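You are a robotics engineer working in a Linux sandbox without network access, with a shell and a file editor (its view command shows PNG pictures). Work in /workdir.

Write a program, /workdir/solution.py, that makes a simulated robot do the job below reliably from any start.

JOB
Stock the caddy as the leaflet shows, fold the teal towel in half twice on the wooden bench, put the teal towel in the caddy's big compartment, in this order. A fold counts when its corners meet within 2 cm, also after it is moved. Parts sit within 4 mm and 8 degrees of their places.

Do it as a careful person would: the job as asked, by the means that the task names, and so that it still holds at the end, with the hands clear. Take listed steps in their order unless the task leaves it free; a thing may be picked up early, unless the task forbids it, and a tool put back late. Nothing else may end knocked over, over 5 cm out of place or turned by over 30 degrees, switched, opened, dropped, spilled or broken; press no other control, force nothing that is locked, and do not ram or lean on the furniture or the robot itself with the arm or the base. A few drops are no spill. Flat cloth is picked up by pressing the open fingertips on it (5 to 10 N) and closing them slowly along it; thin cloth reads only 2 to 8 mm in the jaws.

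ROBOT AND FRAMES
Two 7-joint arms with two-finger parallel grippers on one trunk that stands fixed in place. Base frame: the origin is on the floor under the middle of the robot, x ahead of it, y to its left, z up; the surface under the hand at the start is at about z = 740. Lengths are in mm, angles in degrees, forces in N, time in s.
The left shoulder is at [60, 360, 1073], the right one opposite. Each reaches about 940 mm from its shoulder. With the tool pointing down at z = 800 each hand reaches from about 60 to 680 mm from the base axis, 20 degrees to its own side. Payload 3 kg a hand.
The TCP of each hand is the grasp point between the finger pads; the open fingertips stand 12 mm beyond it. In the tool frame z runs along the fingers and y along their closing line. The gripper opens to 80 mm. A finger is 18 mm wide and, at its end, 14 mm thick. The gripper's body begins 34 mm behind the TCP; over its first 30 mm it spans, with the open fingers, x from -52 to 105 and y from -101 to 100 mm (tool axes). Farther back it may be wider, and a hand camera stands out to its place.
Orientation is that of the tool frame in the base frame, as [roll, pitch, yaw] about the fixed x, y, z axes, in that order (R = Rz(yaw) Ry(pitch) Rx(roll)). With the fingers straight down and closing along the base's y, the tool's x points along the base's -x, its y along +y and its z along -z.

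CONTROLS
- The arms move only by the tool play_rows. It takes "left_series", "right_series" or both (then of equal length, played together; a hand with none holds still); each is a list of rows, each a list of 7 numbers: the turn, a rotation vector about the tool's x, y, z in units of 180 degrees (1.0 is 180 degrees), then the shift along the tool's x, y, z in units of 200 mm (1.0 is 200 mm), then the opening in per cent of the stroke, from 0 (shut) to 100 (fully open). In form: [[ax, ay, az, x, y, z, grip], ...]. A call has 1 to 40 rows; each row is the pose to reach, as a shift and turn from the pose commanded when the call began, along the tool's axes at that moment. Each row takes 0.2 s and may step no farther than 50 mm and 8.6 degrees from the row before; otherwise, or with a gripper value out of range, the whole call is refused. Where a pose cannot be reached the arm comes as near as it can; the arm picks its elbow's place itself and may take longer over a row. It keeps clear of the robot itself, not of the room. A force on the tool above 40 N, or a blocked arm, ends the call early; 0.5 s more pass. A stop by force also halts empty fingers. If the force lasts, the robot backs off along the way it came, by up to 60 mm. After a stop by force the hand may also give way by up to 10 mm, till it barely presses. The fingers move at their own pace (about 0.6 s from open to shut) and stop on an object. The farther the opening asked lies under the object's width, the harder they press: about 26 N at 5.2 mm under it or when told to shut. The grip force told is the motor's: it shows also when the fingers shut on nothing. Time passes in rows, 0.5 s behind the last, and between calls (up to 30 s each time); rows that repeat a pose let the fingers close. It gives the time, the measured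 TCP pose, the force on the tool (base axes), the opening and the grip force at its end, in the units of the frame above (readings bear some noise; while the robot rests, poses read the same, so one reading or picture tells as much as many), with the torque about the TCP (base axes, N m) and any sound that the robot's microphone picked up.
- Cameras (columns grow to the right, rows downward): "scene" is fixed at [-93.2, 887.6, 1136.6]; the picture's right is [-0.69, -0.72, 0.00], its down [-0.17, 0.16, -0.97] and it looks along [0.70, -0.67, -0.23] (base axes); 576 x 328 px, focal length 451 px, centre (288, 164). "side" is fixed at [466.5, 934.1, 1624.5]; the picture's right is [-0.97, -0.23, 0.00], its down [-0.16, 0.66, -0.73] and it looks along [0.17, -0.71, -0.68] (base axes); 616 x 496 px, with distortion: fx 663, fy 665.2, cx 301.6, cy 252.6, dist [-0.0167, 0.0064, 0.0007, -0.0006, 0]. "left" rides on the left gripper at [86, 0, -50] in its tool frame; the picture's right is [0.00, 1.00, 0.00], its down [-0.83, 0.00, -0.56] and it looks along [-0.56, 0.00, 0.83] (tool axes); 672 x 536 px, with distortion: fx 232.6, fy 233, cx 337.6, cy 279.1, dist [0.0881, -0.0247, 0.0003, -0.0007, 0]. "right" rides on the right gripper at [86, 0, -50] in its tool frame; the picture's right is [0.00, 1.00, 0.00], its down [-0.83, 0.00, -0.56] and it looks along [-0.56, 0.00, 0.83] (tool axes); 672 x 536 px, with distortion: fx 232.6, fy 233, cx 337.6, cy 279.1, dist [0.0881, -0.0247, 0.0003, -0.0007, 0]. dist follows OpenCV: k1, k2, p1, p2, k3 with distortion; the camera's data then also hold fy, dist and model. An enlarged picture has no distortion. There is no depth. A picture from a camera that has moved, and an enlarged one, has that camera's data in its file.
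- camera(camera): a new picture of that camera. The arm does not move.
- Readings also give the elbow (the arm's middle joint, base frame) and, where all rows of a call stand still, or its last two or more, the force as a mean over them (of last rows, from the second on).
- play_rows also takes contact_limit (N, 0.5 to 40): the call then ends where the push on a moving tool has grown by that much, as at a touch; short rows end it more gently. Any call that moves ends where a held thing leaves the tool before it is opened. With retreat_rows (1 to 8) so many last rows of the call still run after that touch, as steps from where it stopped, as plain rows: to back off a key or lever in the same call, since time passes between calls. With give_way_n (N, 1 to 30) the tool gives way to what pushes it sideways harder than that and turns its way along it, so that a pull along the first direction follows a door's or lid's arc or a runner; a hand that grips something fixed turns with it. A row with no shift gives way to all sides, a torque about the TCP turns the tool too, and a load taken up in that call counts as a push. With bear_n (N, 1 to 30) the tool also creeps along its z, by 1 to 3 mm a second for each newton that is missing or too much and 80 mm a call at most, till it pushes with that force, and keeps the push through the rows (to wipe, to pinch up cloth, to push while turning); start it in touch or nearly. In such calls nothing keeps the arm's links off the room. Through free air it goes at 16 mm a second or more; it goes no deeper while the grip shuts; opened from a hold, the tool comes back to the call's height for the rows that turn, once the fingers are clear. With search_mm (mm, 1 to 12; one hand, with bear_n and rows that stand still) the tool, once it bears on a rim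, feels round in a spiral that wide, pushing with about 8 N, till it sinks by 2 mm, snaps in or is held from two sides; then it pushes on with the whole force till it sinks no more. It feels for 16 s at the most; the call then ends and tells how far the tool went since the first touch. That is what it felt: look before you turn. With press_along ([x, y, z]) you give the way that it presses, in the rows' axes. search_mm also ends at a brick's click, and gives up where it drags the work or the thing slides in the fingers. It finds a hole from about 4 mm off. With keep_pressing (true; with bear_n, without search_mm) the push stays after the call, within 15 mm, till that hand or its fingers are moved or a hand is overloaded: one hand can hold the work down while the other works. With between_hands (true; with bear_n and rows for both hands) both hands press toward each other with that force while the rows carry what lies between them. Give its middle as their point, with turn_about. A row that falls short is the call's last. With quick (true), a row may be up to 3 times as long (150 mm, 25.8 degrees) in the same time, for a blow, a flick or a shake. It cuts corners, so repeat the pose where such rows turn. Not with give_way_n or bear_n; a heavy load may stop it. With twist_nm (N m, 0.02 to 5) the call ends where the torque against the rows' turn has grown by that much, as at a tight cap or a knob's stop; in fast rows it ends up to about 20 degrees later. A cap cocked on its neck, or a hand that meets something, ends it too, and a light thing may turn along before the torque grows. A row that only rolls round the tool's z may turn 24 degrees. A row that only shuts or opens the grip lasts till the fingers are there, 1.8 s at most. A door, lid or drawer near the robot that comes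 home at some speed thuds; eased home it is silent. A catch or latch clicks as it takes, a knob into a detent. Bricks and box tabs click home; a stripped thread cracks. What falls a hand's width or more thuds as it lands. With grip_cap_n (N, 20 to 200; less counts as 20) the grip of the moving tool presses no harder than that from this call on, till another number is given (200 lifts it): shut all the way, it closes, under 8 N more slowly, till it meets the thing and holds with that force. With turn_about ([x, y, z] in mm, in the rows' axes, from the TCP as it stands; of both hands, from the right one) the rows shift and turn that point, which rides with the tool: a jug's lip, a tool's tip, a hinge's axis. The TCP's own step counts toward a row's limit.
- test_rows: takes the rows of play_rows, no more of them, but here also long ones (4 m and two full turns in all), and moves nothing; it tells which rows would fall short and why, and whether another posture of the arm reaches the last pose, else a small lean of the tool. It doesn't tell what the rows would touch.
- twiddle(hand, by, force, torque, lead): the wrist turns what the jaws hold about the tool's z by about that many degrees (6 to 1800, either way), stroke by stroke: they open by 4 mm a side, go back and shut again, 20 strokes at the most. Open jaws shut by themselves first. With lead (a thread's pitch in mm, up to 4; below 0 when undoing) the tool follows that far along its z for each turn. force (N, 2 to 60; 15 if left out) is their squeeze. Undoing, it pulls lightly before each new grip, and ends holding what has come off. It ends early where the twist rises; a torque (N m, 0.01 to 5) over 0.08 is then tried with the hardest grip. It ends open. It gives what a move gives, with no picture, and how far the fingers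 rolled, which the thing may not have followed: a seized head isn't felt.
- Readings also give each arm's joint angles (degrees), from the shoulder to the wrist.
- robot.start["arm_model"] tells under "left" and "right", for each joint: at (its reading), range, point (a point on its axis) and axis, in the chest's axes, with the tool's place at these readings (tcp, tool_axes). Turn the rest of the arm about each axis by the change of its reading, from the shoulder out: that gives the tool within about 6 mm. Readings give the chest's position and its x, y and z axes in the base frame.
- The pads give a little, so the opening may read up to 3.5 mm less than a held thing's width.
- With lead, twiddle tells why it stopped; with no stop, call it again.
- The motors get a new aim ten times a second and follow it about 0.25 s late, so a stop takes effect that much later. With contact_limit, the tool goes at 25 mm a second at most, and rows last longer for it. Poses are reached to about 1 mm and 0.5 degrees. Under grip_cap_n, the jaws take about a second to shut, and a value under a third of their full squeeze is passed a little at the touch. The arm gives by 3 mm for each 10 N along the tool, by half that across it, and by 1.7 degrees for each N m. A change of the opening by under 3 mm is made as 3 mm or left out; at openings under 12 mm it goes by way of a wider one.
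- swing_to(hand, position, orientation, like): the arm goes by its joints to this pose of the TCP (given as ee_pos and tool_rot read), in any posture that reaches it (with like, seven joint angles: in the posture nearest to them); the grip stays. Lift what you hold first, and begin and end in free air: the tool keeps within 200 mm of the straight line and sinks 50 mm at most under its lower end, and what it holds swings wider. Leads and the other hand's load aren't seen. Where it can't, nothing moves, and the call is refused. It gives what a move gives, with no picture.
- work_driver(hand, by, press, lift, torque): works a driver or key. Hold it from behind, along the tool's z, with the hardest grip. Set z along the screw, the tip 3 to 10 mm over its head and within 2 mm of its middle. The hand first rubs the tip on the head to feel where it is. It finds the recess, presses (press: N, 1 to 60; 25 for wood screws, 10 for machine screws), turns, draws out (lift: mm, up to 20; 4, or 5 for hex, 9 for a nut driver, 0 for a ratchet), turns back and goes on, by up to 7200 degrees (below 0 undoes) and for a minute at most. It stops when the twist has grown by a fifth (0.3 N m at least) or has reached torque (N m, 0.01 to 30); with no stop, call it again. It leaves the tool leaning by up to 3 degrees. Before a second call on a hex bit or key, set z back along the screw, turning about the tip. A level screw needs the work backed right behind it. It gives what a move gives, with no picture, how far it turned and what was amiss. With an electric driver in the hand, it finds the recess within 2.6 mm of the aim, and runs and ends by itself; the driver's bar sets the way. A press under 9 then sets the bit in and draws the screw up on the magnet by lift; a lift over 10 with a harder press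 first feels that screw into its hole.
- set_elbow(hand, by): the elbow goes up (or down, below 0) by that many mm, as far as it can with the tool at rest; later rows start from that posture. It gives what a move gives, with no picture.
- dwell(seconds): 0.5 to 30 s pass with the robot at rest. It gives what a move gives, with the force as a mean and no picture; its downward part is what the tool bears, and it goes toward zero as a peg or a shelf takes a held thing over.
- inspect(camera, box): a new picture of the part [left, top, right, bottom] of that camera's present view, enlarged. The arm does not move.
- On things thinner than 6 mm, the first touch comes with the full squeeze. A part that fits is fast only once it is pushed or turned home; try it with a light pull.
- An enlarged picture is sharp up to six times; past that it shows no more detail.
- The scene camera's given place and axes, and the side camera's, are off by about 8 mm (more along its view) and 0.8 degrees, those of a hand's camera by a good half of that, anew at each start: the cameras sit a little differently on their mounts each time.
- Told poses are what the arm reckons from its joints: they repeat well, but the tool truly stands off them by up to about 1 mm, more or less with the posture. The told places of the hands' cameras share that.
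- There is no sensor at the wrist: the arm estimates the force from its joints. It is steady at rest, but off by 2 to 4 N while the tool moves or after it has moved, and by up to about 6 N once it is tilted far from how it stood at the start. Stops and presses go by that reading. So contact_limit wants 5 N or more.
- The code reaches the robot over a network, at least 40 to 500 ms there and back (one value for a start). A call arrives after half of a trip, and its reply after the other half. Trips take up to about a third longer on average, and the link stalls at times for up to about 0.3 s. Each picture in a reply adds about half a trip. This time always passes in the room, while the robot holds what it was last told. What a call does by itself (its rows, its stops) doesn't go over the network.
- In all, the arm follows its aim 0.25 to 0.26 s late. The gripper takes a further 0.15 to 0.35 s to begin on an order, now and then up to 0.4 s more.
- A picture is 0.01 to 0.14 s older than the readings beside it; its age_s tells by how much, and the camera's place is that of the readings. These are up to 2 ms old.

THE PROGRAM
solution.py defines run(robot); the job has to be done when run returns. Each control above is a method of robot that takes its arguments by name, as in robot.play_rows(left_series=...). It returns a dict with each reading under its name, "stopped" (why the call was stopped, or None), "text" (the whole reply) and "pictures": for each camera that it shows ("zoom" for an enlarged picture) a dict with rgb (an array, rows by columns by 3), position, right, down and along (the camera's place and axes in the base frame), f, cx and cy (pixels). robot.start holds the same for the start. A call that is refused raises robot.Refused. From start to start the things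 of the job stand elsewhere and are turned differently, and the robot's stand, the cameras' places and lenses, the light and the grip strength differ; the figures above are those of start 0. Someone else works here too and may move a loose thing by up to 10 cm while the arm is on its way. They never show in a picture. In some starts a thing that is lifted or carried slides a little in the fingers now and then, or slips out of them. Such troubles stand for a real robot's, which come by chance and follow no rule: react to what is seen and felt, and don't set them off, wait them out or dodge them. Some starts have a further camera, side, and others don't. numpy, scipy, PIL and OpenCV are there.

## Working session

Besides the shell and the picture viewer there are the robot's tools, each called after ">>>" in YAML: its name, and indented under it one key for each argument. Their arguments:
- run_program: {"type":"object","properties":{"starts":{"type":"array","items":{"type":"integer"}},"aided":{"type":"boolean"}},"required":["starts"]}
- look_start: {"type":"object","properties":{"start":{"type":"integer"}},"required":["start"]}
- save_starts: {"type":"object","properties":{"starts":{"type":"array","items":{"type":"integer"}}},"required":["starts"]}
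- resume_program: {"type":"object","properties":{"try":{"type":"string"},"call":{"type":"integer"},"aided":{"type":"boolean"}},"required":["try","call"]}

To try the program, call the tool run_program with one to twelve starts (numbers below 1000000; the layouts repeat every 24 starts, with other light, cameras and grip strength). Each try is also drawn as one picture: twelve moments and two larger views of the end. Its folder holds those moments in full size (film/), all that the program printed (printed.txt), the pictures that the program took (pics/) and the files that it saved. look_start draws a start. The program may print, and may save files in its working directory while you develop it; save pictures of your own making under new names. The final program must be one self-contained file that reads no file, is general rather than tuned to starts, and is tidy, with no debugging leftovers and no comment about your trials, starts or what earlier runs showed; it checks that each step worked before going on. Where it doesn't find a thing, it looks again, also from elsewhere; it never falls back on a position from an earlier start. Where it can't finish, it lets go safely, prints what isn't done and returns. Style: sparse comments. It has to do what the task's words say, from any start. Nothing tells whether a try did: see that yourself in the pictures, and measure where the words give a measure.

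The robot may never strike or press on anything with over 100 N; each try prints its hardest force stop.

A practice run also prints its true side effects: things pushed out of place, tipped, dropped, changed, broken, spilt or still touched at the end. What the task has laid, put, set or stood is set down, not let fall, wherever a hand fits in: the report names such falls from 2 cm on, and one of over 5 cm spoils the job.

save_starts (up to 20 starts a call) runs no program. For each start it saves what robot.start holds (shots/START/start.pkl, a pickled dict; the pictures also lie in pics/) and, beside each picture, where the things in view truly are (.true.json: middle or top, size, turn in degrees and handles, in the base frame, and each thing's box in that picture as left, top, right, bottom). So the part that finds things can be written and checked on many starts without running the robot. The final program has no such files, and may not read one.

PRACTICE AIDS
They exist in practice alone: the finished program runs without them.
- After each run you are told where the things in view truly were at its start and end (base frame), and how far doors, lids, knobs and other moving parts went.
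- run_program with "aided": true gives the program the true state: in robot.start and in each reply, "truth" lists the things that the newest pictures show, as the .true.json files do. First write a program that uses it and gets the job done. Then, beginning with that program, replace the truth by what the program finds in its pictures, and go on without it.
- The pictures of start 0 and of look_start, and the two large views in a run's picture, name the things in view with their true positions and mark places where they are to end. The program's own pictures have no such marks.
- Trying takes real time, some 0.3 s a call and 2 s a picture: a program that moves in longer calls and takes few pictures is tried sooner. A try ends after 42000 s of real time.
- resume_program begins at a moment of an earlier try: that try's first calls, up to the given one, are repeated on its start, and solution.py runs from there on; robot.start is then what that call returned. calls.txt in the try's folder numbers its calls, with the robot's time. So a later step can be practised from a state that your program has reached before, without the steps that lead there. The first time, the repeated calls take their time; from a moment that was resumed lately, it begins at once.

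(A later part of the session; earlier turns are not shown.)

```bash
cd /workdir; cat src/g_towel.py
```

```text
# ---------------------------------------------------------------- spreading the towel

OVERHANG = 20.0
FRONT, SIDEWAYS = 180.0, -90.0


def survey(hands, room):
    """The towel's outline, from above."""
    plan = Plan(room.corner - 80, room.corner + (560, 600))
    for offset, tilt in (((180, 180), -10), ((150, 330), 0), ((230, 100), 10)):
        hands.travel(RIGHT, To(at(room.corner + offset, 1026), tool(0, tilt), OPEN), 860)
        towel = towel_outline(hands.look(RIGHT), plan)
        if towel is not None:
            return towel
    raise Failed("the towel is not to be seen")


def lane(room):
    """The y of the spread towel's middle: clear of the bench's right edge and, as far as may be, of the caddy."""
    walls = np.vstack(room.caddy.walls())
    limit = walls[walls[:, 0] < room.corner[0] + 200, 1].min(initial=np.inf)
    return float(np.clip(limit - SIDE / 2 - 38, room.corner[1] + 150, max(room.corner[1] + 180, -410)))


def on_cloth(view, pose, opening, towel):
    """Whether the towel still lies round both fingertips."""
    teal = tealness(view.rgb)
    tip, ahead, aside = pose.p + FINGERTIP * pose.R[:, 2], unit(pose.R[:, 0] * (1, 1, 0)), pose.R[:, 1]
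    offsets = [(-12, -12), (-12, 0), (-12, 12), (-12, 24), (0, 18), (0, 28), (12, 18), (12, 28), (24, 18)]
    for side in (1, -1):
        spots = [at(tip + side * max(opening / 2 + across, 0) * aside + along * ahead, BENCH_Z + 3) for across, along in offsets]
        spots = [spot for spot in spots if towel.depth(spot) > 4]
        if len(spots) < 3 or (view.sample(teal, np.array([spots])) > 0.3).mean() < 0.7:
            return False
    return True


def drag(hands, room, towel, track, opening=76.0):
    """Presses both fingertips on the towel and slides them along a track of (xy, heading across the tips).

    Returns where the spot that was pressed lies now."""
    def poses(flip, tilt):
        turns = [tool(angle + flip, tilt) for _, angle in track]
        return [To(at(xy, BENCH_Z + 2 + abs(tilt) / 7) - FINGERTIP * R[:, 2], R) for (xy, _), R in zip(track, turns)]

    def worth(flip, tilt):
        yaws = [yaw_and_tilt(RIGHT, w.p, w.R)[0] for w in poses(flip, tilt)]
        if np.abs(np.diff(yaws) - np.diff([angle for _, angle in track])).max() > 90:
            return -99
        return min(10, *[merit(RIGHT, w.p, w.R, opening, cloud) for w in poses(flip, tilt)]) - abs(tilt) / 8 - abs(yaws[0]) / 90

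    cloud = room.cloud()
    ways = sorted([(worth(flip, tilt), flip, tilt) for flip in (0, 180) for tilt in (0, 12, -12, 24, -24)], reverse=True)
    for score, flip, tilt in ways[:4]:
        first, *rest = poses(flip, tilt)
        above = To(first.p + 90 * UP, first.R, opening)
        if score > -4 and hands.can(RIGHT, route(RIGHT, hands.now(RIGHT), above, CLEAR_Z) + [first] + rest):
            break
    else:
        note("NO DRAG", ways[:3])
        return track[0][0]
    hands.travel(RIGHT, above)
    hands.go(RIGHT, To(first.p + 6 * UP), step=22)
    press = dict(bear_n=9, press_along=[float(v) for v in -first.R[2]])
    hands.go(RIGHT, *[To()] * 7, **press)
    now = hands.now(RIGHT)
    pressed = on_cloth(hands.look(RIGHT), now, opening, towel)
    note("drag", score, yaw_and_tilt(RIGHT, first.p, first.R), [np.r_[xy - room.corner, a] for xy, a in (track[0], track[-1])], "z", now.p[2], pressed)
    if pressed:
        step = np.clip(max(dist(w.p, first.p) for w in rest) / 4, 6, 18)
        hands.go(RIGHT, To(), To(), *[To(at(w.p, now.p[2]), w.R) for w in rest], step=step, turn=6, **press)
    hands.rise(RIGHT, 830)
    return track[-1 if pressed else 0][0]


@dataclass
class Hold:
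    """Where to press the towel; the rest of it lies toward `trail` and reaches so far. It may come within `brink` of an edge."""
    spot: np.ndarray
    trail: float
    reach: float
    opening: float = 76.0
    brink: float = 29.0

    def firm(self, towel, room):
        tips = [self.spot + side * (self.opening / 2 + 5) * toward(self.trail + 90) for side in (1, -1)]
        return all(towel.depth(tip) > 9 and (tip > room.corner + 12).all() for tip in tips)

    def creases(self, towel, within):
        return int((np.linalg.norm(towel.creases - self.spot, axis=1) < within).sum())

    def edge(self):
        return min((SIDEWAYS, FRONT), key=lambda edge: abs(wrap(edge - self.trail)))


def comb(hands, room, towel, hold, edge):
    """Turns the towel, slides it till all but the pressed spot hangs over an edge of the bench, and draws it back."""
    turn, radius = wrap(edge - hold.trail), np.clip(dist(hold.spot, towel.middle), 50, 105)
    way = int(edge == SIDEWAYS)
    line = np.array([min(room.corner[0] + 205, 750), lane(room)])

    def inside(far):
        return np.where(np.arange(2) == way, room.corner + far, line), hold.trail + turn

    start = hold.spot + radius * toward(hold.trail)
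    end = inside(np.clip((start - room.corner)[way] - 60, 30, 105))[0]
    shares = np.linspace(0, 1, 2 + int(abs(turn) / 30))
    track = [(start + (end - start) * k - radius * toward(hold.trail + turn * k), hold.trail + turn * k) for k in shares]
    back = min(hold.reach + 14, 305 if way else 815 - room.corner[0])
    return drag(hands, room, towel, track + [inside(hold.brink)] * 3 + [inside(back)], hold.opening)


def holds_on(towel):
    """Holds at the outline's corners and along it, each with the doubt that it is at the cloth's own hem."""
    for corner in towel.corners():
        for inset, opening in ((58, 66), (56, 50), (52, 34), (46, 20)):
            doubt = max(1.5 - corner["score"], 0) * 8 + (66 - opening) / 3
            yield doubt, Hold(corner["tip"] + inset * corner["inward"], heading(corner["inward"]), 412 - inset, opening)
    for index in range(0, len(towel.points), 10):
        middle, way, bend = fit_line(towel.run(index, -50, 50))
        yield min(bend * 3, 20) + min(fit_line(towel.run(index, -130, 130))[2], 20), Hold(
            middle + 42 * leftward(way), heading(leftward(way)), SIDE - 20)


def comb_flaws(hands, room, towel, square, last):
    """Combs the towel from its smoothest corner or edge, though not from where it was held last."""
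    flaws = np.vstack([square.bare, towel.creases, towel.middle]).mean(0) - towel.middle

    def cost(doubt, hold):
        lee = unit(flaws) @ toward(hold.trail) * (towel.area > 0.45 * SPREAD ** 2)
        again = sum(dist(hold.spot, spot) < 50 for spot in last)
        turn = wrap(hold.edge() - hold.trail)
        return doubt + hold.creases(towel, 30 + hold.opening / 2.5) * 0.7 + turn ** 2 / 500 - 12 * lee + 45 * again

    holds = [(cost(doubt, hold), hold) for doubt, hold in holds_on(towel) if hold.firm(towel, room)]
    score, hold = min(holds, key=lambda h: h[0], default=(0, Hold(towel.middle, SIDEWAYS, 200, 40)))
    note("hold", score, hold.reach, hold.opening)
    return comb(hands, room, towel, hold, hold.edge())


def comb_square(hands, room, towel, square, last):
    """Combs the towel from a far edge over the front of the bench, so that it ends square to it."""
    holds = [Hold(square.toward(side, SIDE / 2 - 45), square.yaw + side + 180, SIDE - 42) for side in (0, 90, -90)]
    holds = [hold for hold in holds if hold.firm(towel, room) and hold.creases(towel, 130) < 25]
    if not holds:
        return comb_flaws(hands, room, towel, square, last)
    hold = min(holds, key=lambda h: abs(wrap(FRONT - h.trail)) + 3 * h.creases(towel, 130)
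               + 60 * sum(dist(h.spot, s) < 50 for s in last))
    return comb(hands, room, towel, hold, FRONT)


class Spreading:
    """Lays the towel flat, step by step, with its near hem a little over the bench's edge."""

    def __init__(self):
        self.last, self.clean = [], False

    def step(self, hands, room, towel):
        """Makes the next move; once none is needed, returns the near hem's corners, by hand."""
        square = Square(towel, room.corner)
        corners = {hand: square.toward(angle, SPREAD / 2 ** 0.5) for hand, angle in ((LEFT, 135), (RIGHT, -135))}
        over = room.corner[0] - np.array([corners[LEFT][0], corners[RIGHT][0]])
        self.clean |= all(towel.depth(c + 16 * unit(square.middle - c)) > 0 for c in corners.values()) and over.max() < 15
        note("towel", square.middle - room.corner, square.yaw, "area", towel.area / SPREAD ** 2 * 100, "filled", square.filled * 100, "creases", len(towel.creases), over, self.clean)
        if square.filled < 0.86 or towel.area < 0.6 * SPREAD ** 2:
            self.last, self.clean = [comb_flaws(hands, room, towel, square, self.last)], False
        elif (not self.clean or square.filled < 0.95 or len(towel.creases) > 40 or abs(square.yaw) > 6
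              or abs(square.middle[1] - lane(room)) > 30 or over.min() < -60):
            self.last, self.clean = [comb_square(hands, room, towel, square, self.last)], False
        elif np.abs(over - OVERHANG).max() > 6:
            spot, way = square.toward(180, 50), over.mean() - OVERHANG
            drag(hands, room, towel, [(spot, 0), (spot + (way + 2 * np.sign(way), 0), -square.yaw)])
        else:
            return corners
        return None


# ---------------------------------------------------------------- folding

HEM_HOLD = {LEFT: tool(90, -30), RIGHT: tool(-90, -20)}
HEM_POSTURE = {LEFT: [110, 57, -58, 105, 100, 20, 70], RIGHT: [-8, -6, -15, 152, 76, 30, -6]}
SIDES = ((LEFT, 1), (RIGHT, -1))
CORNER_INSET, LEAN, HEM_Z = 22.0, 42.0, 744.0
# how far the lower fingertip stands off the bench's edge, its height, and the opening
SCOOP = ((32, 703, 80), (6, 703, 80), (6, 706, 80), (4.5, 715, 80), (3, 724, 72), (3, 731, 62), (3, 736, 52), (3, 739, 42),
         (3, 741, 32), (2, 742, 22), (1, 743, 12), *[(0, HEM_Z, 0)] * 4)


def holding_hem(hold, xy, z, lean=LEAN, way=0.0, grip=0.0, back=0.0):
    """The pose with the lower fingertip at a point, closing across a hem and leaning toward the cloth, which lies toward `way`."""
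    R = about("z", way) @ about("y", -lean) @ hold
    middle = at(xy, z) + grip / 2 * R[:, 1] * np.sign(R[2, 1])
    return To(middle - (FINGERTIP + 9 * abs(hold[2, 0]) + back) * R[:, 2], R, grip)


def before_hem(hold, spot, way=0.0):
    return holding_hem(hold, spot - 60 * toward(way), 870, 35, way, OPEN, 20)


def lies_as_before(hands, hand, room, towel):
    view, now = hands.look(hand), hands.now(hand)
    for box in finger_boxes(OPEN):
        view.cover(now.p + (box[:3] + CUBE * (box[3:] + 3)) @ now.R.T)
    grid = Plan(towel.points.min(0) - 40, towel.points.max(0) + 40, 8).xy.reshape(-1, 2)
    depth, spots = np.array([towel.depth(p) for p in grid]), np.insert(grid, 2, BENCH_Z + 6, axis=1)
    visible = view.shows(spots) & (view.sample(view.clear, spots[None])[0] > 0)
    telling = visible & (grid > room.corner + 10).all(1) & (abs(abs(depth) - 24) < 12)
    agrees = (view.sample(tealness(view.rgb), spots[None])[0] > 0.3) == (depth > 0)
    note("as before", hand, telling.sum(), agrees[telling].mean() * 100)
    return agrees[telling].sum() >= 0.7 * telling.sum()


def bite(hands, hand):
    """How far from the fingertips the cloth is seen to reach into the closed jaws."""
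    view = hands.look(hand).seen_from(hands.now(hand))
    slit = np.array([[(0, y, z) for y in np.arange(-6, 6.1, 0.3)] for z in np.arange(FINGERTIP, -30, -0.5)])
    cloth = view.sample(tealness(view.rgb), slit).max(1) > 0.35
    note("bite", hand, 0.5 * np.argmin(np.r_[cloth, False]))
    return 0.5 * np.argmin(np.r_[cloth, False])


def scoop(hands, room, towel, holds, spots, way, closing=SCOOP):
    """Brings a finger up under a hem that stands over the bench's edge and closes on both its faces; tells whether it holds."""
    def poses(*steps):
        return {h: [holding_hem(holds[h], spots[h] - off * toward(way), z, LEAN, way, grip) for off, z, grip in steps]
                for h in spots}

    if not all(lies_as_before(hands, hand, room, towel) for hand in spots):
        return False
    stop = hands.move(poses((50, 740, OPEN))) or hands.move(poses(*closing), step=14)
    note("held", [hands.width(h) for h in spots], *[hands.read[h + "_ft_force"] for h in spots])
    if stop or not holding_cloth(hands, *spots) or min(bite(hands, hand) for hand in spots) < 18:
        hands.move(poses((2, 742, 20), (5, 738, 40), (12, 730, 60), (30, 730, 70), (55, 745, OPEN)), step=10)
        hands.move({h: [before_hem(holds[h], spots[h], way)] for h in spots})
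        return False
    return True


def holding_cloth(hands, *which):
    return all(0.8 < hands.width(hand) < 25 for hand in which)


def abreast(spots, z, lean=LEAN, grip=0.0):
    return {h: holding_hem(HEM_HOLD[h], spots[h], z, lean, 0, grip) for h in SHOULDER}


def together(hands, *ways, **options):
    return hands.move({h: [way[h] for way in ways] for h in SHOULDER}, **options)


def lower_hem(hands, room, middle):
    """Where the corners of the trailing hem lie on the bench, by hand; None if they are not seen."""
    plan = Plan((room.corner[0] - 50, middle - 220), (room.corner[0] + 125, middle + 220))
    corners = {}
    for hand, side in SIDES:
        view = hands.look(hand)
        part = towel_outline(view, plan)
        guess = None if part is None else part.points[(part.points @ (-1, side)).argmax()]
        if guess is None or not view.shows(at(guess, BENCH_Z + 2), 12):
            return None
        corner = part.corner_near(guess, 15)
        corners[hand] = guess if corner is None else corner
    note("hem", [c - room.corner for c in corners.values()])
    lies_well = abs(dist(*corners.values()) - SIDE) < 14 and all(c[0] > room.corner[0] - 8 for c in corners.values())
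    return corners if lies_well else None


def fold_once(hands, room, towel, corners):
    """Takes the near hem by both corners, trails the towel onto the bench and lays the hem back on the other."""
    edge = room.corner[0]
    spots = {h: np.array([edge + 1, corners[h][1] - side * (CORNER_INSET + 1.5)]) for h, side in SIDES}
    middle, half = (spots[LEFT][1] + spots[RIGHT][1]) / 2, SIDE / 2 - CORNER_INSET

    def both(x, z, lean, grip=0.0):
        way = abreast({h: (edge + x, middle + side * half) for h, side in SIDES}, z, lean, grip)
        return way if slack(LEFT, way[LEFT].p, way[LEFT].R) > 5 else both(x - 3, z, lean, grip)

    def trail(height):
        stop = together(hands, both(0, 1030, 22), both(-35, 1030, 22), both(-35, height, 22), step=30)
        if stop or together(hands, both(50, height, 28), both(168, 880, 42), both(118, 838, 27), step=20):
            return None
        return lower_hem(hands, room, middle)

    def lay_back(hem):
        along = unit(hem[LEFT] - hem[RIGHT])
        inward = -leftward(along)
        # the upper layer is laid a little to the left: it gains as much on the inside of the second fold
        ends = {h: (hem[LEFT] + hem[RIGHT]) / 2 + (side * half + 2.5) * along + (spots[h][0] - corners[h][0] + 6) * inward
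                for h, side in SIDES}
        note("ends", *[e - room.corner for e in ends.values()])

        def short_of(far, z, lean=LEAN, grip=0.0):
< truncated lines 295-313 >
...) + (-40, 60, 90)))
    hands.park(LEFT)


def lined_up(hands, room, towel, box, size, anchor, place, across=0):
    """Whether the folded towel lies square to the bench with the middle of one side at a place; if not, slides it there."""
    way = place - box.point(*anchor)
    note("box", box.middle - room.corner, box.yaw, box.size, box.filled * 100, "way", way)
    if abs(box.yaw) < 2.5 and abs(way @ anchor) < 4 and dist(way, 0) < 15:
        return True
    spot = box.point(*anchor) - about("z", box.yaw)[:2, :2] @ (size * anchor / 2)
    drag(hands, room, towel, [(spot, across + box.yaw), (np.array(place) - size * anchor / 2 + unit(way), across)])
    return False


def fold_again(hands, room, towel, box, size):
    """Takes the strip's right end, which stands over the bench's edge, and carries it over to the left end."""
    hold, left_end = tool(-90), box.point(-0.06, 1)
    start = np.array([box.point(-0.06, -1)[0], room.corner[1] + 1])
    end = left_end - (start[1] - left_end[1] + size[1] + 15) * toward(box.yaw + 90)

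    def arc_at(share, z, lean):
        return holding_hem(hold, start + (end - start) * share, z, lean, 90)

    hands.go(RIGHT, before_hem(hold, start, 90))
    if scoop(hands, room, towel, {RIGHT: hold}, {RIGHT: start}, 90):
        hands.go(RIGHT, arc_at(0.03, 775, 38), arc_at(0.2, 830, 25), arc_at(0.5, 863, 0), arc_at(0.72, 846, -15), step=20)
        hands.go(RIGHT, arc_at(0.92, 797, -18), arc_at(1, 757, -18), step=15)
        hands.set_grip(RIGHT, 56)
        hands.go(RIGHT, To(hands.p(RIGHT) + (0, 10, 50)), step=15)
    hands.rise(RIGHT, 950)


# ---------------------------------------------------------------- putting the towel away

PACKET_TILTS = (0, 15, -18, -35)
PACKET_WAY = {LEFT: 0, RIGHT: 90}
PACKET, PACKET_OPENING, PINCH_OPENING = 150.0, 30.0, 50.0
# the spine is held off its middle, toward the loose corners, so that they hang without curling
OFF_MIDDLE = 7.0
# the thick spine is raised before the jaws close, so that the upper finger doesn't drag the top layer
SPINE_SCOOP = (*SCOOP[:6], (3, 737, 57), (2, 743, 50), (0, 749, 43), (-1, 754, 34), (-3, 757, 24), (-3, 759, 12),
               *[(-3, 759, 0)] * 4)


def layings(hand, tilt, room):
    """Paths that trail the hanging towel over a wall, which sweeps its layers one way, into the big compartment.

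    They come with their merits, the best first; the last pose is for the open hand."""
    middle, cloud, found = room.caddy.compartment(), room.cloud(), []
    for (side, outside), askew, flipped in product(((0, 214), (180, 150)), (0, 12, -12), (0, 1)):
        way, hold = room.caddy.yaw + side + askew, tool(180 * flipped - 90, tilt)

        def pose(far, z, lean):
            return holding_hem(hold, middle + far * toward(way) + OFF_MIDDLE * toward(way + 90 - 180 * flipped), z, lean, way)

        def worth(*poses):
            return min(10, *[merit(hand, w.p, w.R, PACKET_OPENING, cloud) for w in poses])

        first = max((15, 30, 0, 45), key=lambda lean: worth(pose(outside, 877, lean)) - abs(lean - 20) / 20)
        if worth(pose(outside, 877, first)) < 1:
            continue
        paths = []
        for last, high in product((20, 8, 32), (0, 15, 30, 45)):
            end = -46 + high / 3
            stops = ((outside, 915), (outside, 877), (95, 870), (20, 826 + high / 2), (end, 768 + high), (end - 18, 780 + high))
            path = [pose(far, z, first + (last - first) * share) for (far, z), share in zip(stops, (0, 0, 0.3, 0.7, 1, 1))]
            score = worth(*path[-2:])
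            if score > 1:
                paths.append((min(score, worth(*path[:-2])) - high / 8 - abs(last - 22) / 12, path))
        score, path = max(paths, key=lambda p: p[0], default=(-99, None))
        if score > -6:
            found.append((score - abs(askew) / 6 - 20 * flipped - 2 * (path[0].p[0] < room.corner[0] + 20), path))
    return sorted(found, key=lambda f: -f[0])


def carryings(hand, start, end):
    """Routes over the stocked caddy; in some the hand stands upright while it turns."""
    for height in (1085, 1050):
        yield route(hand, start, end, height)
        a, b = (To(at(start.p + (end.p - start.p) * share, height), tool(yaw_and_tilt(hand, w.p, w.R)[0]))
                for share, w in ((0.3, start), (0.6, end)))
        yield route(hand, start, a, height) + route(hand, a, b, height) + route(hand, b, end, height)


def way_on(hands, hand, before, laying):
    """A route from the end of one path to the start of another, such that the arm can go all three; or None."""
    return next((way for way in carryings(hand, before[-1], laying[0]) if hands.can(hand, before + way + laying)), None)


def spine_spot(hand, room):
    """Where the folded towel's spine is to stand over the bench's edge for this hand."""
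    return np.array([room.corner[0] + 1, lane(room) + 70]) if hand == LEFT else room.corner + (115, 1)


def ways_into_caddy(hand, room):
    """A hand's ways to lay the towel into the caddy, as (merit, tilt, path), the best first."""
    found = []
    for tilt in PACKET_TILTS:
        taking = holding_hem(tool(-90, tilt), spine_spot(hand, room), HEM_Z, LEAN, PACKET_WAY[hand])
        ease = posture(hand, taking.p, taking.R)[0]
        if ease > 3:
            found += [(score + min(ease, 8) / 4 - abs(tilt) / 20, tilt, path) for score, path in layings(hand, tilt, room)[:4]]
    note("ways", hand, sorted([f[0] for f in found])[::-1][:5])
    return sorted(found, key=lambda f: -f[0])


def plan_stowing(hands, hand, room, spot):
    """The hand's tilt and the paths that lift, carry and lay the towel, or None."""
    way = PACKET_WAY[hand]
    for score, tilt, laying in ways_into_caddy(hand, room):
        hold = tool(-90, tilt)
        taking = route(hand, hands.now(hand), before_hem(hold, spot, way), ALOFT_Z)
        taking += [holding_hem(hold, spot - off * toward(way), z, LEAN, way, grip) for off, z, grip in (*SCOOP[:2], SCOOP[-1])]
        lifting = [holding_hem(hold, spot + far * toward(way), z, lean, way)
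                   for far, z, lean in ((25, 790, 32), (60, 860, 20), (65, 910, 15))]
        carrying = way_on(hands, hand, taking + lifting, laying)
        if carrying is not None:
            note("stow", hand, tilt, score, laying[-2].p, wrap(heading(laying[0].p - laying[-1].p) - room.caddy.yaw), laying[0].R[2, 1], laying[-1].R[2, 1])
            return tilt, lifting, carrying, laying
    return None


def caddy_in_sight(hands, hand, room):
    view = hands.look(hand)
    caddy, clarity = room.caddy.fitted(view)
    if clarity < 1.5:
        caddy, clarity = (spot_caddy(view) or caddy).fitted(view)
    note("over caddy", caddy.xy - room.caddy.xy, clarity * 10, hands.width(hand))
    return caddy if clarity > 1.5 else room.caddy


def put_away(hands, hand, room, towel, spot, plan):
    """Takes the folded towel by its spine and lays it into the big compartment; tells whether it got there."""
    tilt, lifting, carrying, laying = plan
    hold, way = tool(-90, tilt), PACKET_WAY[hand]
    hands.travel(hand, before_hem(hold, spot, way), ALOFT_Z)
    if not scoop(hands, room, towel, {hand: hold}, {hand: spot}, way, SPINE_SCOOP):
        return False
    stop = hands.go(hand, *lifting, step=20) or not holding_cloth(hands, hand) or hands.go(hand, *carrying[:-1], step=25, turn=5)
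    if not stop:
        planned, room.caddy = room.caddy, caddy_in_sight(hands, hand, room)
        if dist(planned.xy, room.caddy.xy) > 8 or abs(wrap(planned.yaw - room.caddy.yaw)) > 4:
            ways = ((way_on(hands, hand, [hands.now(hand)], path), path) for _, path in layings(hand, tilt, room))
            laying = next((way + path for way, path in ways if way), None)
            if laying is None:
                raise Failed("the caddy has been moved out of reach")
        stop = hands.go(hand, *laying[:-4], step=20, turn=5) or hands.go(hand, *laying[-4:-1], step=10)
    laid = not stop and holding_cloth(hands, hand)
    hands.set_grip(hand, PACKET_OPENING)
    if laid:
        hands.go(hand, To(laying[-1].p), To(laying[-1].p + 40 * UP), step=8)
    hands.rise(hand, ALOFT_Z)
    room.loose_corners = heading(laying[-4].p - laying[-2].p) + 45
    return laid


class Stowing:
    """Brings the folded towel's spine over the edge from which a hand can take it to the caddy, and has it carried there."""

    def __init__(self, room):
        self.way, self.combs = PACKET_WAY[RIGHT], 0
        merits = {hand: max([w[0] for w in ways_into_caddy(hand, room)], default=-99) for hand in SHOULDER}
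        self.choice = sorted(merits, key=lambda hand: -merits[hand] - 1.5 * (hand == RIGHT))

    def step(self, hands, room, towel, box):
        """Makes the next move; tells whether the towel is in the caddy."""
        if not self.choice:
            raise Failed("no way to lay the towel into the caddy")
        hand = self.choice[0]
        way, spot = PACKET_WAY[hand], spine_spot(hand, room)
        inward = np.round(toward(way))
        flap = sum(towel.depth(crease) > 24 and crease[0] < box.middle[0] + 10 for crease in towel.creases) > 4
        if flap and self.combs < 2 and self.way == PACKET_WAY[RIGHT]:
            # a corner that has fallen back over the top drops out once it hangs
            hold = Hold(box.middle - 58 * toward(self.way + box.yaw), self.way + box.yaw, PACKET, brink=14)
            self.combs += 1
            if dist(comb(hands, room, towel, hold, hold.edge()), hold.spot) > 1:
                self.way = hold.edge()
        elif way != self.way:
            end = spot + 75 * inward
            if drag(hands, room, towel, [(box.middle, a) for a in np.linspace(self.way + box.yaw, way, 3)] + [(end, way)]) is end:
                self.way = way
        elif lined_up(hands, room, towel, box, box.size, inward, spot + (PACKET - OVERHANG - 3) * inward, way):
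            spot = np.where(inward, spot, box.point(*-inward)) + OFF_MIDDLE * leftward(inward)
            room.caddy = find_caddy(hands, RIGHT, room.caddy.xy)
            make_way(hands, hand)
            plan = plan_stowing(hands, hand, room, spot)
            if plan is not None:
                return put_away(hands, hand, room, towel, spot, plan)
            self.choice.pop(0)
        return False


def fold_and_stow(hands, room):
    """Looks at the towel and makes the move that its shape calls for, till it is carried to the caddy."""
    spreading, made, sizes, stowing = Spreading(), 0, {}, None
    for _ in range(45):
        make_way(hands, RIGHT)
        towel = survey(hands, room)
        box = Box(towel)
        folds = box.folds() if box.folds() <= made else 0
        size = sizes.setdefault(folds, box.size)
        if folds == 0:
            corners = spreading.step(hands, room, towel)
            if corners is not None:
                note("SPREAD")
                fold_once(hands, room, towel, corners)
                spreading, made, sizes = Spreading(), 1, {}
                note("FOLD1")
        elif folds == 1:
            if lined_up(hands, room, towel, box, size, (0, 1), room.corner + (115, size[1] - OVERHANG - 2)):
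                fold_again(hands, room, towel, box, size)
                made, stowing = 2, None
                note("FOLD2")
        else:
            stowing = stowing or Stowing(room)
            if stowing.step(hands, room, towel, box):
                return
    raise Failed("the towel does not fold neatly")


def lies_neatly(hands, room):
    """Whether the towel is seen to lie inside the big compartment, with no layer standing out from the others."""
    make_way(hands, LEFT)
    middle = room.caddy.compartment()
    plan = Plan(middle - 260, middle + 260, 2.0)
    for turn, tilt in ((0, -25), (50, -25)):
        hands.travel(LEFT, viewpoint(LEFT, at(middle, FLOOR_Z), 300, turn, tilt, 1000), 1000)
        view = hands.look(LEFT)
        room.caddy = room.caddy.fitted(view, 2.5, 6)[0]
        line = plan.outline(plan.draw(view, tealness(view.rgb), WALL_Z) > 0.4)
        if line is not None:
            inside, box = (line - room.caddy.compartment()) @ about("z", room.caddy.yaw)[:2, :2], Box(Outline(line))
            note("in compartment", inside.min(0), inside.max(0), box.size, Outline(line).area / SPREAD ** 2 * 100, box.filled * 100)
            if np.abs(inside).max() < 118 and box.filled > 0.91 and box.size.min() > 125:
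                return True
    return False


def touching(hand, room, tip):
    """The best pose that has the open fingertips at a point, or None."""
    cloud, found = room.cloud(), []
    for yaw, tilt in product(range(0, 360, 15), (0, 15, -15, 30, -30, 40, -40)):
        R = tool(yaw, tilt)
        p = tip + abs(tilt) / 7 * UP - FINGERTIP * R[:, 2]
        twist = (yaw_and_tilt(hand, p, R)[0] - bearing(hand, p)) / 60
        found.append((min(merit(hand, p, R, PINCH_OPENING, cloud), 8) - abs(tilt) / 8 - abs(twist), To(p, R)))
    score, pose = max(found, key=lambda f: f[0])
    return pose if score > -2 else None


def pinch(hands, hand, pose):
    """Presses the open fingertips on the cloth and closes them along it; tells whether they hold it."""
    hands.travel(hand, To(pose.p + 40 * UP, pose.R, PINCH_OPENING), ALOFT_Z)
    hands.go(hand, To(pose.p + 6 * UP), step=12)
    closing = [To()] * 8 + [To(grip=max(grip, 0)) for grip in np.arange(PINCH_OPENING, -18, -6)]
    hands.go(hand, *closing, bear_n=7, press_along=[float(v) for v in -pose.R[2]])
    hands.rise(hand, 830, step=15)
    note("pinch", hand, yaw_and_tilt(hand, pose.p, pose.R), hands.width(hand))
    return holding_cloth(hands, hand)


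def take_out(hands, room):
    """Lifts the towel out of the caddy near its loose corners, so that it falls open, and heaps it on the bench."""
    heaps = [np.array([room.corner[0] + 110, lane(room) + aside, BENCH_Z + 22]) for aside in (0, 50, 100)]
    for far, hand in product((45, 20), (RIGHT, LEFT)):
        start = touching(hand, room, at(room.caddy.compartment() + far * toward(room.loose_corners), FLOOR_Z + 5))
        end = next(filter(None, (touching(hand, room, heap) for heap in heaps)), None)
        if start is None or end is None:
            continue
        high = [To(at(w.p, 1240), tool(bearing(hand, w.p), 60)) for w in (start, end)]
        carrying = route(hand, start, high[0], 900) + route(hand, *high, 900) + route(hand, high[1], end, 850)
        make_way(hands, hand)
        if hands.can(hand, route(hand, hands.now(hand), start, ALOFT_Z) + carrying) and pinch(hands, hand, start):
            if hands.go(hand, *carrying, step=25, turn=5):
                break
            hands.set_grip(hand, PINCH_OPENING)
            hands.rise(hand, ALOFT_Z)
            return
    raise Failed("it lies untidily and can't be taken out again")


def put_towel_away(hands, room):
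    for attempt in range(3):
        if attempt:
            take_out(hands, room)
        fold_and_stow(hands, room)
        if lies_neatly(hands, room):
            return
    raise Failed("its layers slide apart")
```

```bash
cd /workdir; cat src/a_core.py src/b_hands.py src/e_room.py src/h_run.py
```

```text
"""Stock the caddy as its leaflet shows, fold the teal towel twice and put it into the caddy."""
from copy import copy
from dataclasses import dataclass, field, replace
from itertools import product, zip_longest

import cv2
import numpy as np
from scipy import ndimage
from scipy.optimize import least_squares
from scipy.spatial.transform import Rotation

LEFT, RIGHT = "left", "right"
SHOULDER = {LEFT: np.array([60.0, 360.0, 1073.0]), RIGHT: np.array([60.0, -360.0, 1073.0])}
BENCH_Z = 740.0
CLEAR_Z, ALOFT_Z = 960.0, 1030.0
OPEN = 80.0
UP = np.array([0.0, 0.0, 1.0])
CAMERA_AT = np.array([86.0, 0.0, -50.0])
CAMERA_LOOKS = np.array([-0.56, 0.0, 0.83])


class Failed(Exception):
    pass


def note(*words):
    pass


# ---------------------------------------------------------------- geometry

def unit(v):
    v = np.asarray(v, float)
    return v / max(np.linalg.norm(v), 1e-9)


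def dist(a, b):
    return float(np.linalg.norm(np.asarray(a, float) - b))


def at(xy, z):
    return np.array([xy[0], xy[1], z], float)


def heading(v):
    return float(np.degrees(np.arctan2(v[1], v[0])))


def toward(angle):
    return np.array([np.cos(np.radians(angle)), np.sin(np.radians(angle))])


def leftward(v):
    return np.array([-v[1], v[0]])


def wrap(angle):
    return (angle + 180.0) % 360.0 - 180.0


def about(axis, angle):
    return Rotation.from_euler(axis, angle, degrees=True).as_matrix()


def turn_between(a, b):
    return float(np.degrees(Rotation.from_matrix(a.T @ b).magnitude()))


def tool(yaw, tilt=0.0):
    """Fingers down, camera on the side away from `yaw`; a tilt swings the fingers toward `yaw`."""
    return about("z", yaw) @ about("y", -tilt) @ np.diag([-1.0, 1.0, -1.0])


# ---------------------------------------------------------------- pictures

class View:
    """A picture with its camera. `mount` corrects the camera's place and turn, in its own axes."""

    def __init__(self, picture, mount=None):
        self.rgb = np.ascontiguousarray(picture["rgb"][:, :, :3])
        self.told_at = np.array(picture["position"], float)
        axes = np.array([picture["right"], picture["down"], picture["along"]], float).T
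        self.told_axes = Rotation.from_matrix(axes).as_matrix()
        self.f = np.array([picture["f"], picture.get("fy", picture["f"])], float)
        self.c = np.array([picture["cx"], picture["cy"]], float) - 0.5
        self.lens = np.array(picture.get("dist", np.zeros(5)), float)
        self.clear, self.known_slopes = np.ones(self.rgb.shape[:2], np.uint8), {}
        self.remount(np.zeros(6) if mount is None else mount)

    def remount(self, mount):
        self.eye = self.told_at + self.told_axes @ mount[:3]
        self.axes = self.told_axes @ Rotation.from_rotvec(mount[3:], degrees=True).as_matrix()

    def balance(self, gains):
        """Takes out a colour cast; what is blown out stays so."""
        rgb = self.rgb.astype(np.float32)
        self.rgb = np.clip(np.maximum(rgb * gains, 3 * rgb - 510) + 0.5, 0, 255).astype(np.uint8)
        return self

    def seen_from(self, pose):
        """The same picture, with the camera's place told in the tool's axes."""
        view = copy(self)
        view.eye, view.axes = (self.eye - pose.p) @ pose.R, pose.R.T @ self.axes
        return view

    def project(self, points):
        q = (np.asarray(points, float) - self.eye) @ self.axes
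        depth = np.maximum(q[..., 2], 1e-3)
        x, y = q[..., 0] / depth, q[..., 1] / depth
        r2 = np.minimum(x * x + y * y, 4.0)
        k1, k2, p1, p2, k3 = self.lens
        gain = 1 + r2 * (k1 + r2 * (k2 + r2 * k3))
        u = x * gain + 2 * p1 * x * y + p2 * (r2 + 2 * x * x)
        v = y * gain + p1 * (r2 + 2 * y * y) + 2 * p2 * x * y
        return np.stack([u, v], -1) * self.f + self.c

    def shows(self, points, margin=3):
        uv = self.project(points)
        ahead = (np.asarray(points) - self.eye) @ self.axes[:, 2] > 10
        return ahead & ((uv > margin) & (uv < np.array(self.rgb.shape[1::-1]) - margin)).all(-1)

    def rays(self, pixels):
        pixels = np.asarray(pixels, float)
        k = np.array([[self.f[0], 0, self.c[0]], [0, self.f[1], self.c[1]], [0, 0, 1]])
        xy = cv2.undistortPoints(pixels.reshape(-1, 1, 2), k, self.lens).reshape(-1, 2)
        d = np.column_stack([xy, np.ones(len(xy))]) @ self.axes.T
        return (d / np.linalg.norm(d, axis=1, keepdims=True)).reshape(pixels.shape[:-1] + (3,))

    def slopes(self, blur):
        blur = round(blur, 1)
        if blur not in self.known_slopes:
            soft = cv2.GaussianBlur(self.rgb.astype(np.float32), (0, 0), blur)
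            self.known_slopes[blur] = [cv2.Sobel(soft, cv2.CV_32F, k, 1 - k, scale=0.125) * self.clear[..., None] for k in (1, 0)]
        return self.known_slopes[blur]

    def cover(self, points):
        """Leaves the edges within these points' outline out of account."""
        self.known_slopes = {}
        cv2.fillConvexPoly(self.clear, cv2.convexHull(np.clip(self.project(points), -5000, 5000).astype(np.int32)), 0)

    def sample(self, image, points):
        uv = self.project(points).astype(np.float32)
        return cv2.remap(image, uv[..., 0], uv[..., 1], cv2.INTER_LINEAR, borderValue=0)


class Plan:
    """A grid on the bench: rows run along x, columns along y."""

    def __init__(self, low, high, pitch=1.0):
        self.low, self.pitch = np.array(low, float), pitch
        self.xy = np.stack(np.meshgrid(np.arange(low[0], high[0], pitch), np.arange(low[1], high[1], pitch),
                                       indexing="ij"), -1)

    def draw(self, view, image, z):
        return view.sample(image, np.dstack([self.xy, np.full(self.xy.shape[:2], z)]))

    def outline(self, mask):
        contours, _ = cv2.findContours(mask.astype(np.uint8), cv2.RETR_EXTERNAL, cv2.CHAIN_APPROX_NONE)
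        if not contours:
            return None
        line = max(contours, key=cv2.contourArea)[:, 0, ::-1] * self.pitch + self.low
        return line if cv2.contourArea(line.astype(np.float32), True) > 0 else line[::-1]


def tealness(rgb):
    """Above 0.5 where the picture shows the towel."""
    r, g, b = cv2.split(cv2.GaussianBlur(rgb.astype(np.float32), (0, 0), 0.7))
    green = (g - r) / (g + r + 12)
    blue = (b - g) / (b + g + 12)
    return np.clip(np.minimum(green / 0.24, np.minimum((0.17 - blue) / 0.12, (blue + 0.26) / 0.16)), 0, 1)


# ---------------------------------------------------------------- moving

class To:
    """A waypoint; what is left out stays as it was. The grip is the opening in mm."""

    def __init__(self, p=None, R=None, grip=None):
        self.p, self.R, self.grip = None if p is None else np.array(p, float), R, grip

    def after(self, last):
        return To(*(old if new is None else new for new, old in
                    ((self.p, last.p), (self.R, last.R), (self.grip, last.grip))))


TOOL = To(np.zeros(3), np.eye(3))
PARKED = {LEFT: To((400, 560, 1050), tool(0)), RIGHT: To((400, -560, 1050), tool(0))}
PARKED_POSTURE = {LEFT: [-20, 0, 0, 130, 0, 60, -20], RIGHT: [20, 0, 0, 130, 0, 60, 20]}
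SHORT = "out of reach"
FINGER_GREY = np.array([1.015, 1.005, 0.98])


def between(a, b, share):
    turn = Rotation.from_matrix(a.R.T @ b.R).as_rotvec() * share
    return To(a.p + (b.p - a.p) * share, a.R @ Rotation.from_rotvec(turn).as_matrix(), b.grip)


def wrist(hand, p, R):
    """Where the wrist stands when it is as near to the shoulder as this pose allows."""
    axis = R[:, 2]
    flange = p - 207 * axis
    back = SHOULDER[hand] - flange
    return flange + 88 * unit(back - axis * (back @ axis))


def slack(hand, p, R):
    """How much farther the arm could stretch."""
    return 712 - dist(wrist(hand, np.asarray(p, float), R), SHOULDER[hand])


def posture(hand, p, R):
    """The easiest posture of the arm at a pose: its room to the joints' ends and to full stretch, and its wrist's place."""
    roll = np.repeat(np.arange(-208, 119, 2.0), 2)
    out = -np.column_stack(toward(roll if hand == LEFT else -roll)) @ R[:, :2].T
    joint = p - 207 * R[:, 2] - 88 * out
    span = np.linalg.norm(joint - SHOULDER[hand], axis=1)
    line = (joint - SHOULDER[hand]) / span[:, None]
    a, b = line @ R[:, 2], (line * out).sum(1)
    with np.errstate(invalid="ignore"):
        cone = np.arccos((392.8 ** 2 + span ** 2 - 326.6 ** 2) / (2 * 392.8 * span)) + 0.2116
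        bend = np.arctan2(b, a) + np.resize([1, -1], len(roll)) * np.arccos(np.cos(cone) / np.hypot(a, b))
        forearm = np.outer(np.cos(bend), R[:, 2]) + np.sin(bend)[:, None] * out
        hinge = np.cross(line, forearm) / np.sin(cone)[:, None]
        twist = np.degrees(np.arccos((hinge * np.cross(out, R[:, 2])).sum(1).clip(-1, 1)))
        swing = np.degrees(np.arccos(((hinge * np.cross(UP, line)).sum(1) / np.hypot(*line.T[:2])).clip(-1, 1)))
    room = np.minimum.reduce([160 - twist, wrap(np.degrees(bend)) + 20, roll + 205, 115 - roll, 60 - swing, 716 - span])
    ease = np.nan_to_num(np.minimum(0.6 * room, 14) - swing / 15 - twist / 120, nan=-99)
    return ease.max(), joint[ease.argmax()]


def bearing(hand, p):
    return heading(p[:2] - SHOULDER[hand][:2])


def yaw_and_tilt(hand, p, R):
    """The angles of `tool` for this pose, the yaw taken within the turn that the wrist has."""
    middle = bearing(hand, p) + (-45 if hand == LEFT else 45)
    yaw = middle + wrap(heading(R[:, 1]) - 90 - middle)
    return np.array([yaw, np.degrees(np.arctan2(R[:2, 2] @ toward(yaw), -R[2, 2]))])


def route(hand, start, end, height):
    """Waypoints that go up to a clear height, over (drawn in where the arm would be too short) and down.

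    The hand turns while it leans least, which keeps the wrist from folding over."""
    a, b = (at(w.p, max(w.p[2], height)) for w in (start, end))
    first, last = (yaw_and_tilt(hand, w.p, w.R) for w in (start, end))
    spare = min(slack(hand, a, start.R), slack(hand, b, end.R))
    path = [To(a, start.R)] * int(a[2] > start.p[2] + 1)
    count = int(max(dist(a, b) / 120, np.abs(last - first).max() / 22)) + 1
    for share in np.arange(1, count) / count:
        yawed = share ** 0.5 if abs(last[1]) > abs(first[1]) else 1 - (1 - share) ** 0.5
        p, R = a + (b - a) * share, tool(*first + (last - first) * (yawed, share))
        while slack(hand, p, R) < min(spare + 120 * min(share, 1 - share), 40):
            p = p - at(toward(bearing(hand, p)), 0) * 4
        path.append(To(p, R))
    return path + [To(b, end.R, end.grip)] + [end] * int(b[2] > end.p[2] + 1)


def viewpoint(hand, target, far, turn=0.0, tilt=-10.0, lowest=CLEAR_Z):
    """A pose whose camera looks at the target, more aslant where the arm is too short."""
    for lean in np.arange(tilt, 40, 5) if abs(turn) < 120 else np.arange(tilt, -56, -5):
        R = tool(bearing(hand, target) + turn, lean)
        p = target - R @ (far * CAMERA_LOOKS + CAMERA_AT)
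        p = p + R @ CAMERA_LOOKS * min(0, (lowest - p[2]) / (R[2] @ CAMERA_LOOKS))
        if slack(hand, p, R) > 25:
            break
    return To(p, R)


class Hands:
    def __init__(self, robot):
        self.robot = robot
        self.read = robot.start if "t" in robot.start else robot.dwell(seconds=0.5)
        self.grip = {h: min(self.width(h), OPEN) if self.width(h) > 12 else 0.0 for h in SHOULDER}
        self.sunk = {h: np.zeros(3) for h in SHOULDER}
        self.mount, self.gains = {h: np.zeros(6) for h in SHOULDER}, {}

    def p(self, hand):
        return np.array(self.read[hand + "_ee_pos"], float)

    def R(self, hand):
        return about("xyz", self.read[hand + "_tool_rot"])

    def width(self, hand):
        return float(self.read[hand + "_width"])

    def now(self, hand):
        return To(self.p(hand) + self.sunk[hand], self.R(hand), self.grip[hand])

    def look(self, hand):
        """A picture from the hand's camera. The grey fingers in its first one tell the camera's colour cast."""
        view = View(self.robot.camera(camera=hand)["pictures"][hand], self.mount[hand])
        if hand not in self.gains:
            spots = [(11, side * (self.width(hand) / 2 + y), z)
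                     for side, y, z in product((1, -1), (12, 14, 16), range(-30, -19, 2))]
            grey = np.median(view.seen_from(self.now(hand)).sample(view.rgb, np.array([spots]))[0], axis=0) + 1
            self.gains[hand] = np.clip(FINGER_GREY * grey.mean() / grey, 0.8, 1.25)
        return view.balance(self.gains[hand])

    def steps(self, paths, step, turn):
        last = {h: self.now(h) for h in paths}
        steps = {h: [] for h in paths}
        for k in range(max(map(len, paths.values()))):
            aim = {h: (path[k] if k < len(path) else To()).after(last[h]) for h, path in paths.items()}
            n = max(max(dist(aim[h].p, last[h].p) / step, turn_between(aim[h].R, last[h].R) / turn) for h in paths)
            n = max(int(np.ceil(n)), 1)
            for h in paths:
                steps[h] += [between(last[h], aim[h], i / n) for i in range(1, n + 1)]
            last = aim
        return steps

    def rows(self, hand, steps):
        now = self.now(hand)
        return [[float(v) for v in (*Rotation.from_matrix(now.R.T @ s.R).as_rotvec() / np.pi,
                                    *now.R.T @ (s.p - now.p) / 200, s.grip * 100 / OPEN)] for s in steps]

    def move(self, paths, step=42.0, turn=7.5, **options):
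        """Plays the hands' waypoints side by side; returns why the move was stopped, or None."""
        steps = self.steps(paths, step, turn)
        total = len(next(iter(steps.values())))
        for first in range(0, total, 38):
            part = {h: s[first:first + 38] for h, s in steps.items()}
            series = {h + "_series": self.rows(h, s) for h, s in part.items()}
            self.read = self.robot.play_rows(**series, **options)
            for h, s in part.items():
                self.grip[h] = s[-1].grip
                way = self.R(h) @ options.get("press_along", UP)
                self.sunk[h] = way * 0.33 * options.get("bear_n", 0)
            if self.read["stopped"]:
                note("stopped", self.read["stopped"])
                return self.read["stopped"]
            if any(dist(self.p(h), s[-1].p) > 8 or turn_between(self.R(h), s[-1].R) > 5 for h, s in part.items()):
                if not options or first + 38 < total:
                    note("short", *[(h, s[-1].p, self.p(h), self.read[h + "_joint angles"]) for h, s in part.items()][0])
                    return SHORT
        return None

    def can(self, hand, path):
        last, steps = self.now(hand), []
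        for waypoint in path:
            last = waypoint.after(last)
            steps.append(last)
        rows = np.array(self.rows(hand, steps))
        for before, turn in zip(rows[:, :3], rows[1:, :3]):
            # past half a turn, the rotation vectors have to run on without a jump
            turn[:] = min(turn, turn - 2 * unit(turn), key=lambda way: dist(way, before))
        try:
            reply = self.robot.test_rows(**{hand + "_series": rows.tolist()})["text"]
        except self.robot.Refused:
            return False
        if "every row" not in reply: note("test", reply[:120])
        return "every row is in reach" in reply

    def go(self, hand, *path, **options):
        return self.move({hand: list(path)}, **options)

    def travel(self, hand, end, height=CLEAR_Z):
        """Goes over everything to a pose; an arm that is wound up or gets stuck starts afresh from its parking place."""
        if self.wound_up(hand) or self.go(hand, *route(hand, self.now(hand), end, height)):
            self.park(hand)
            stop = self.go(hand, *route(hand, self.now(hand), end, height))
            if stop and dist(self.p(hand), end.p) > 40:
                raise Failed(f"the {hand} hand could not go on ({stop})")

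    def wound_up(self, hand):
        angles = np.abs(self.read[hand + "_joint angles"])
        return max(angles[0], angles[2]) > 140

    def rise(self, hand, z, **options):
        if self.p(hand)[2] < z:
            return self.go(hand, To(at(self.p(hand), z)), **options)

    def set_grip(self, hand, grip):
        self.go(hand, *[To(grip=grip)] * 3)
        return self.width(hand)

    def swing(self, hand, pose, like):
        """Goes by the joints, high over the bench, into the posture nearest to `like`."""
        self.rise(hand, ALOFT_Z)
        angles = Rotation.from_matrix(pose.R).as_euler("xyz", degrees=True)
        self.read = self.robot.swing_to(hand=hand, position=pose.p.tolist(), orientation=angles.tolist(), like=like)
        self.sunk[hand] = np.zeros(3)
        note("swing", hand, self.read[hand + "_joint angles"], self.read["stopped"])
        if self.read["stopped"]:
            raise Failed(f"the {hand} hand met something on its way")

    def park(self, hand):
        self.swing(hand, PARKED[hand], PARKED_POSTURE[hand])


# ---------------------------------------------------------------- room for the hand

# middle and half size of the boxes that make up the hand, in the tool's axes
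HAND_BOXES = np.array([(0, 0, -73, 25, 101, 37), (-40, 0, -66, 12, 18, 19), (91, 0, -66, 18, 18, 18),
                       (50, 0, -85, 30, 8, 16), (0, 0, -200, 44, 44, 90), (0, 65, -130, 35, 30, 20)], float)
FINGER_BOXES = np.array([(0, 7, 3, 9, 7, 9), (0, 10, -12, 10, 8, 6), (0, 14, -27, 12, 9, 9)], float)
CUBE = np.array([(x, y, z) for x in (-1, 1) for y in (-1, 1) for z in (-1, 1)])
FINGERTIP, AMPLE = 12.0, 14.0


def finger_boxes(opening):
    finger = FINGER_BOXES + (0, opening / 2, 0, 0, 0, 0)
    return np.vstack([finger, finger * (1, -1, 1, 1, 1, 1)])


def clearance(hand, p, R, joint, opening, cloud):
    """How near the hand, and the forearm that ends at `joint`, come to these points or to the bench."""
    boxes = np.vstack([HAND_BOXES, finger_boxes(opening)])
    beyond = np.abs(((cloud - p) @ R)[:, None] - boxes[:, :3]) - boxes[:, 3:]
    hand_gap = (np.linalg.norm(np.maximum(beyond, 0), axis=2) + np.minimum(beyond.max(2), 0)).min()
    bench_gap = (p[2] + HAND_BOXES[:, :3] @ R[2] - HAND_BOXES[:, 3:] @ np.abs(R[2])).min() - FLOOR_Z - 3
    arm = unit(SHOULDER[hand] - joint)
    nearest = joint + np.outer(np.clip((cloud - joint) @ arm, 0, 400), arm)
    return min(hand_gap, bench_gap, np.linalg.norm(cloud - nearest, axis=1).min() - 65, joint[2] - 65 - FLOOR_Z)


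def backing(R):
    """A hand that comes from the side backs off before it rises."""
    return -32 * R[:, 2] * (R[2, 2] > -0.55)


def merit(hand, p, R, opening, cloud):
    """The lesser of room and ease, up to what is ample; below 0 where the pose won't do."""
    ease, joint = posture(hand, p, R)
    if ease < -3:
        return -99.0
    shifts = [share * backing(R) for share in (0, 0.5, 1)] if backing(R).any() else [0]
    return min(ease, AMPLE - 2, *[clearance(hand, p + s, R, joint + s, opening, cloud) for s in shifts]) + ease / 7


def poses_at(hand, part, tilt, cloud, grip, raised, least):
    """The hand's poses, tilted so much from a part's axis, that hold it as `grip` tells (in the tool's axes).

    They come with their merits, the best first, and are raised where the fingertips need the room."""
    point, opening = part.point(grip.kind.held_at), grip.kind.opening
    near = cloud[np.linalg.norm(cloud - point, axis=1) < np.where(cloud[:, 2] > 800, 450, 240)]
    near = near if len(near) else cloud
    if part.upright:
        frame = about("z", bearing(hand, point))
    else:
        frame = about("z", heading(part.axis)) @ about("y", np.degrees(np.arccos(part.axis[2])))
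    floor, rated = np.clip(part.lowest(), BENCH_Z, FLOOR_Z) + 1, []
    for spin in range(0, 360, 9):
        R = frame @ tool(spin, tilt)
        p = point - R @ grip.point(grip.kind.held_at)
        lift = max(raised, floor - p[2] + np.abs(R[2]) @ (9, opening / 2 + 12, FINGERTIP))
        p = p + lift * UP
        if R[2, 2] < -0.35 and abs(R[2, 1]) < 0.4 and lift < 10.5 and slack(hand, p, R) > -15:
            score = merit(hand, p, R, opening, near)
            twist = (yaw_and_tilt(hand, p, R)[0] - bearing(hand, p) + (45 if hand == LEFT else -45)) / 100
            if score > least:
                strain = twist ** 4 * (1 if R[2, 2] < -0.9 else 0.3) + 25 * abs(R[2, 1]) * (not part.upright)
                rated.append((score - strain, To(p, R)))
    return sorted(rated, key=lambda r: -r[0])


class Room:
    """What is known to stand on the bench."""

    def __init__(self, corner, caddy):
        self.corner, self.caddy, self.parts = corner, caddy, {}
        self.leaflet = np.array([at(caddy.xy + (205 + 0.58 * z, y), BENCH_Z + z)
                                 for z in range(0, 270, 24) for y in range(-216, 217, 24)])
        self.plan = Plan(corner + 5, (caddy.xy[0] + 260, corner[1] + 1235), 3.0)
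        self.stocked, self.loose_corners = [], 0.0

    def seated(self, colour):
        return Part(colour, at(self.caddy.socket(colour), FLOOR_Z))

    def is_seated(self, part):
        return part.upright and dist(part.foot, self.seated(part.colour).foot) < 6

    def cloud(self, without=None):
        sockets = [arc(self.caddy.socket(c), SOCKETS[c][4])[::3] for c in SOCKETS]
        parts = [self.seated(c) if c in self.stocked else self.parts[c] for c in {*self.parts, *self.stocked} - {without}]
        return np.vstack([self.leaflet, *self.caddy.walls(), *sockets, *[part.cloud() for part in parts]])


# ---------------------------------------------------------------- the job

def stand_down(hands, room):
    """Sets down whatever a hand still holds, and lifts both hands clear."""
    for hand in SHOULDER:
        if room is not None and hands.grip[hand] == 0 and hands.width(hand) > 0.8:
            over_bench = np.maximum(hands.p(hand)[:2], room.corner + 60)
            hands.go(hand, To(at(over_bench, hands.p(hand)[2])), step=20)
            hands.go(hand, To(at(over_bench, BENCH_Z + 20)), step=5, contact_limit=7)
            hands.set_grip(hand, min(hands.width(hand) + 16, OPEN))
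        hands.rise(hand, 1000, step=25)


def run(robot):
    hands, room = Hands(robot), None
    steps = [("the caddy is not stocked", stock_caddy), ("the towel does not lie folded in the big compartment", put_towel_away)]
    try:
        room = get_bearings(hands)
        while steps:
            steps[0][1](hands, room)
            steps.pop(0)
        print("Done: the caddy is stocked, and the towel lies folded in its big compartment.")
    except Exception as reason:
        note(__import__("traceback").format_exc())
        print(f"Not done: {'; '.join(text for text, _ in steps)} ({reason}).")
    try:
        stand_down(hands, room)
    except robot.Refused as reason:
        print(f"The hands could not be lifted clear ({reason}).")
```

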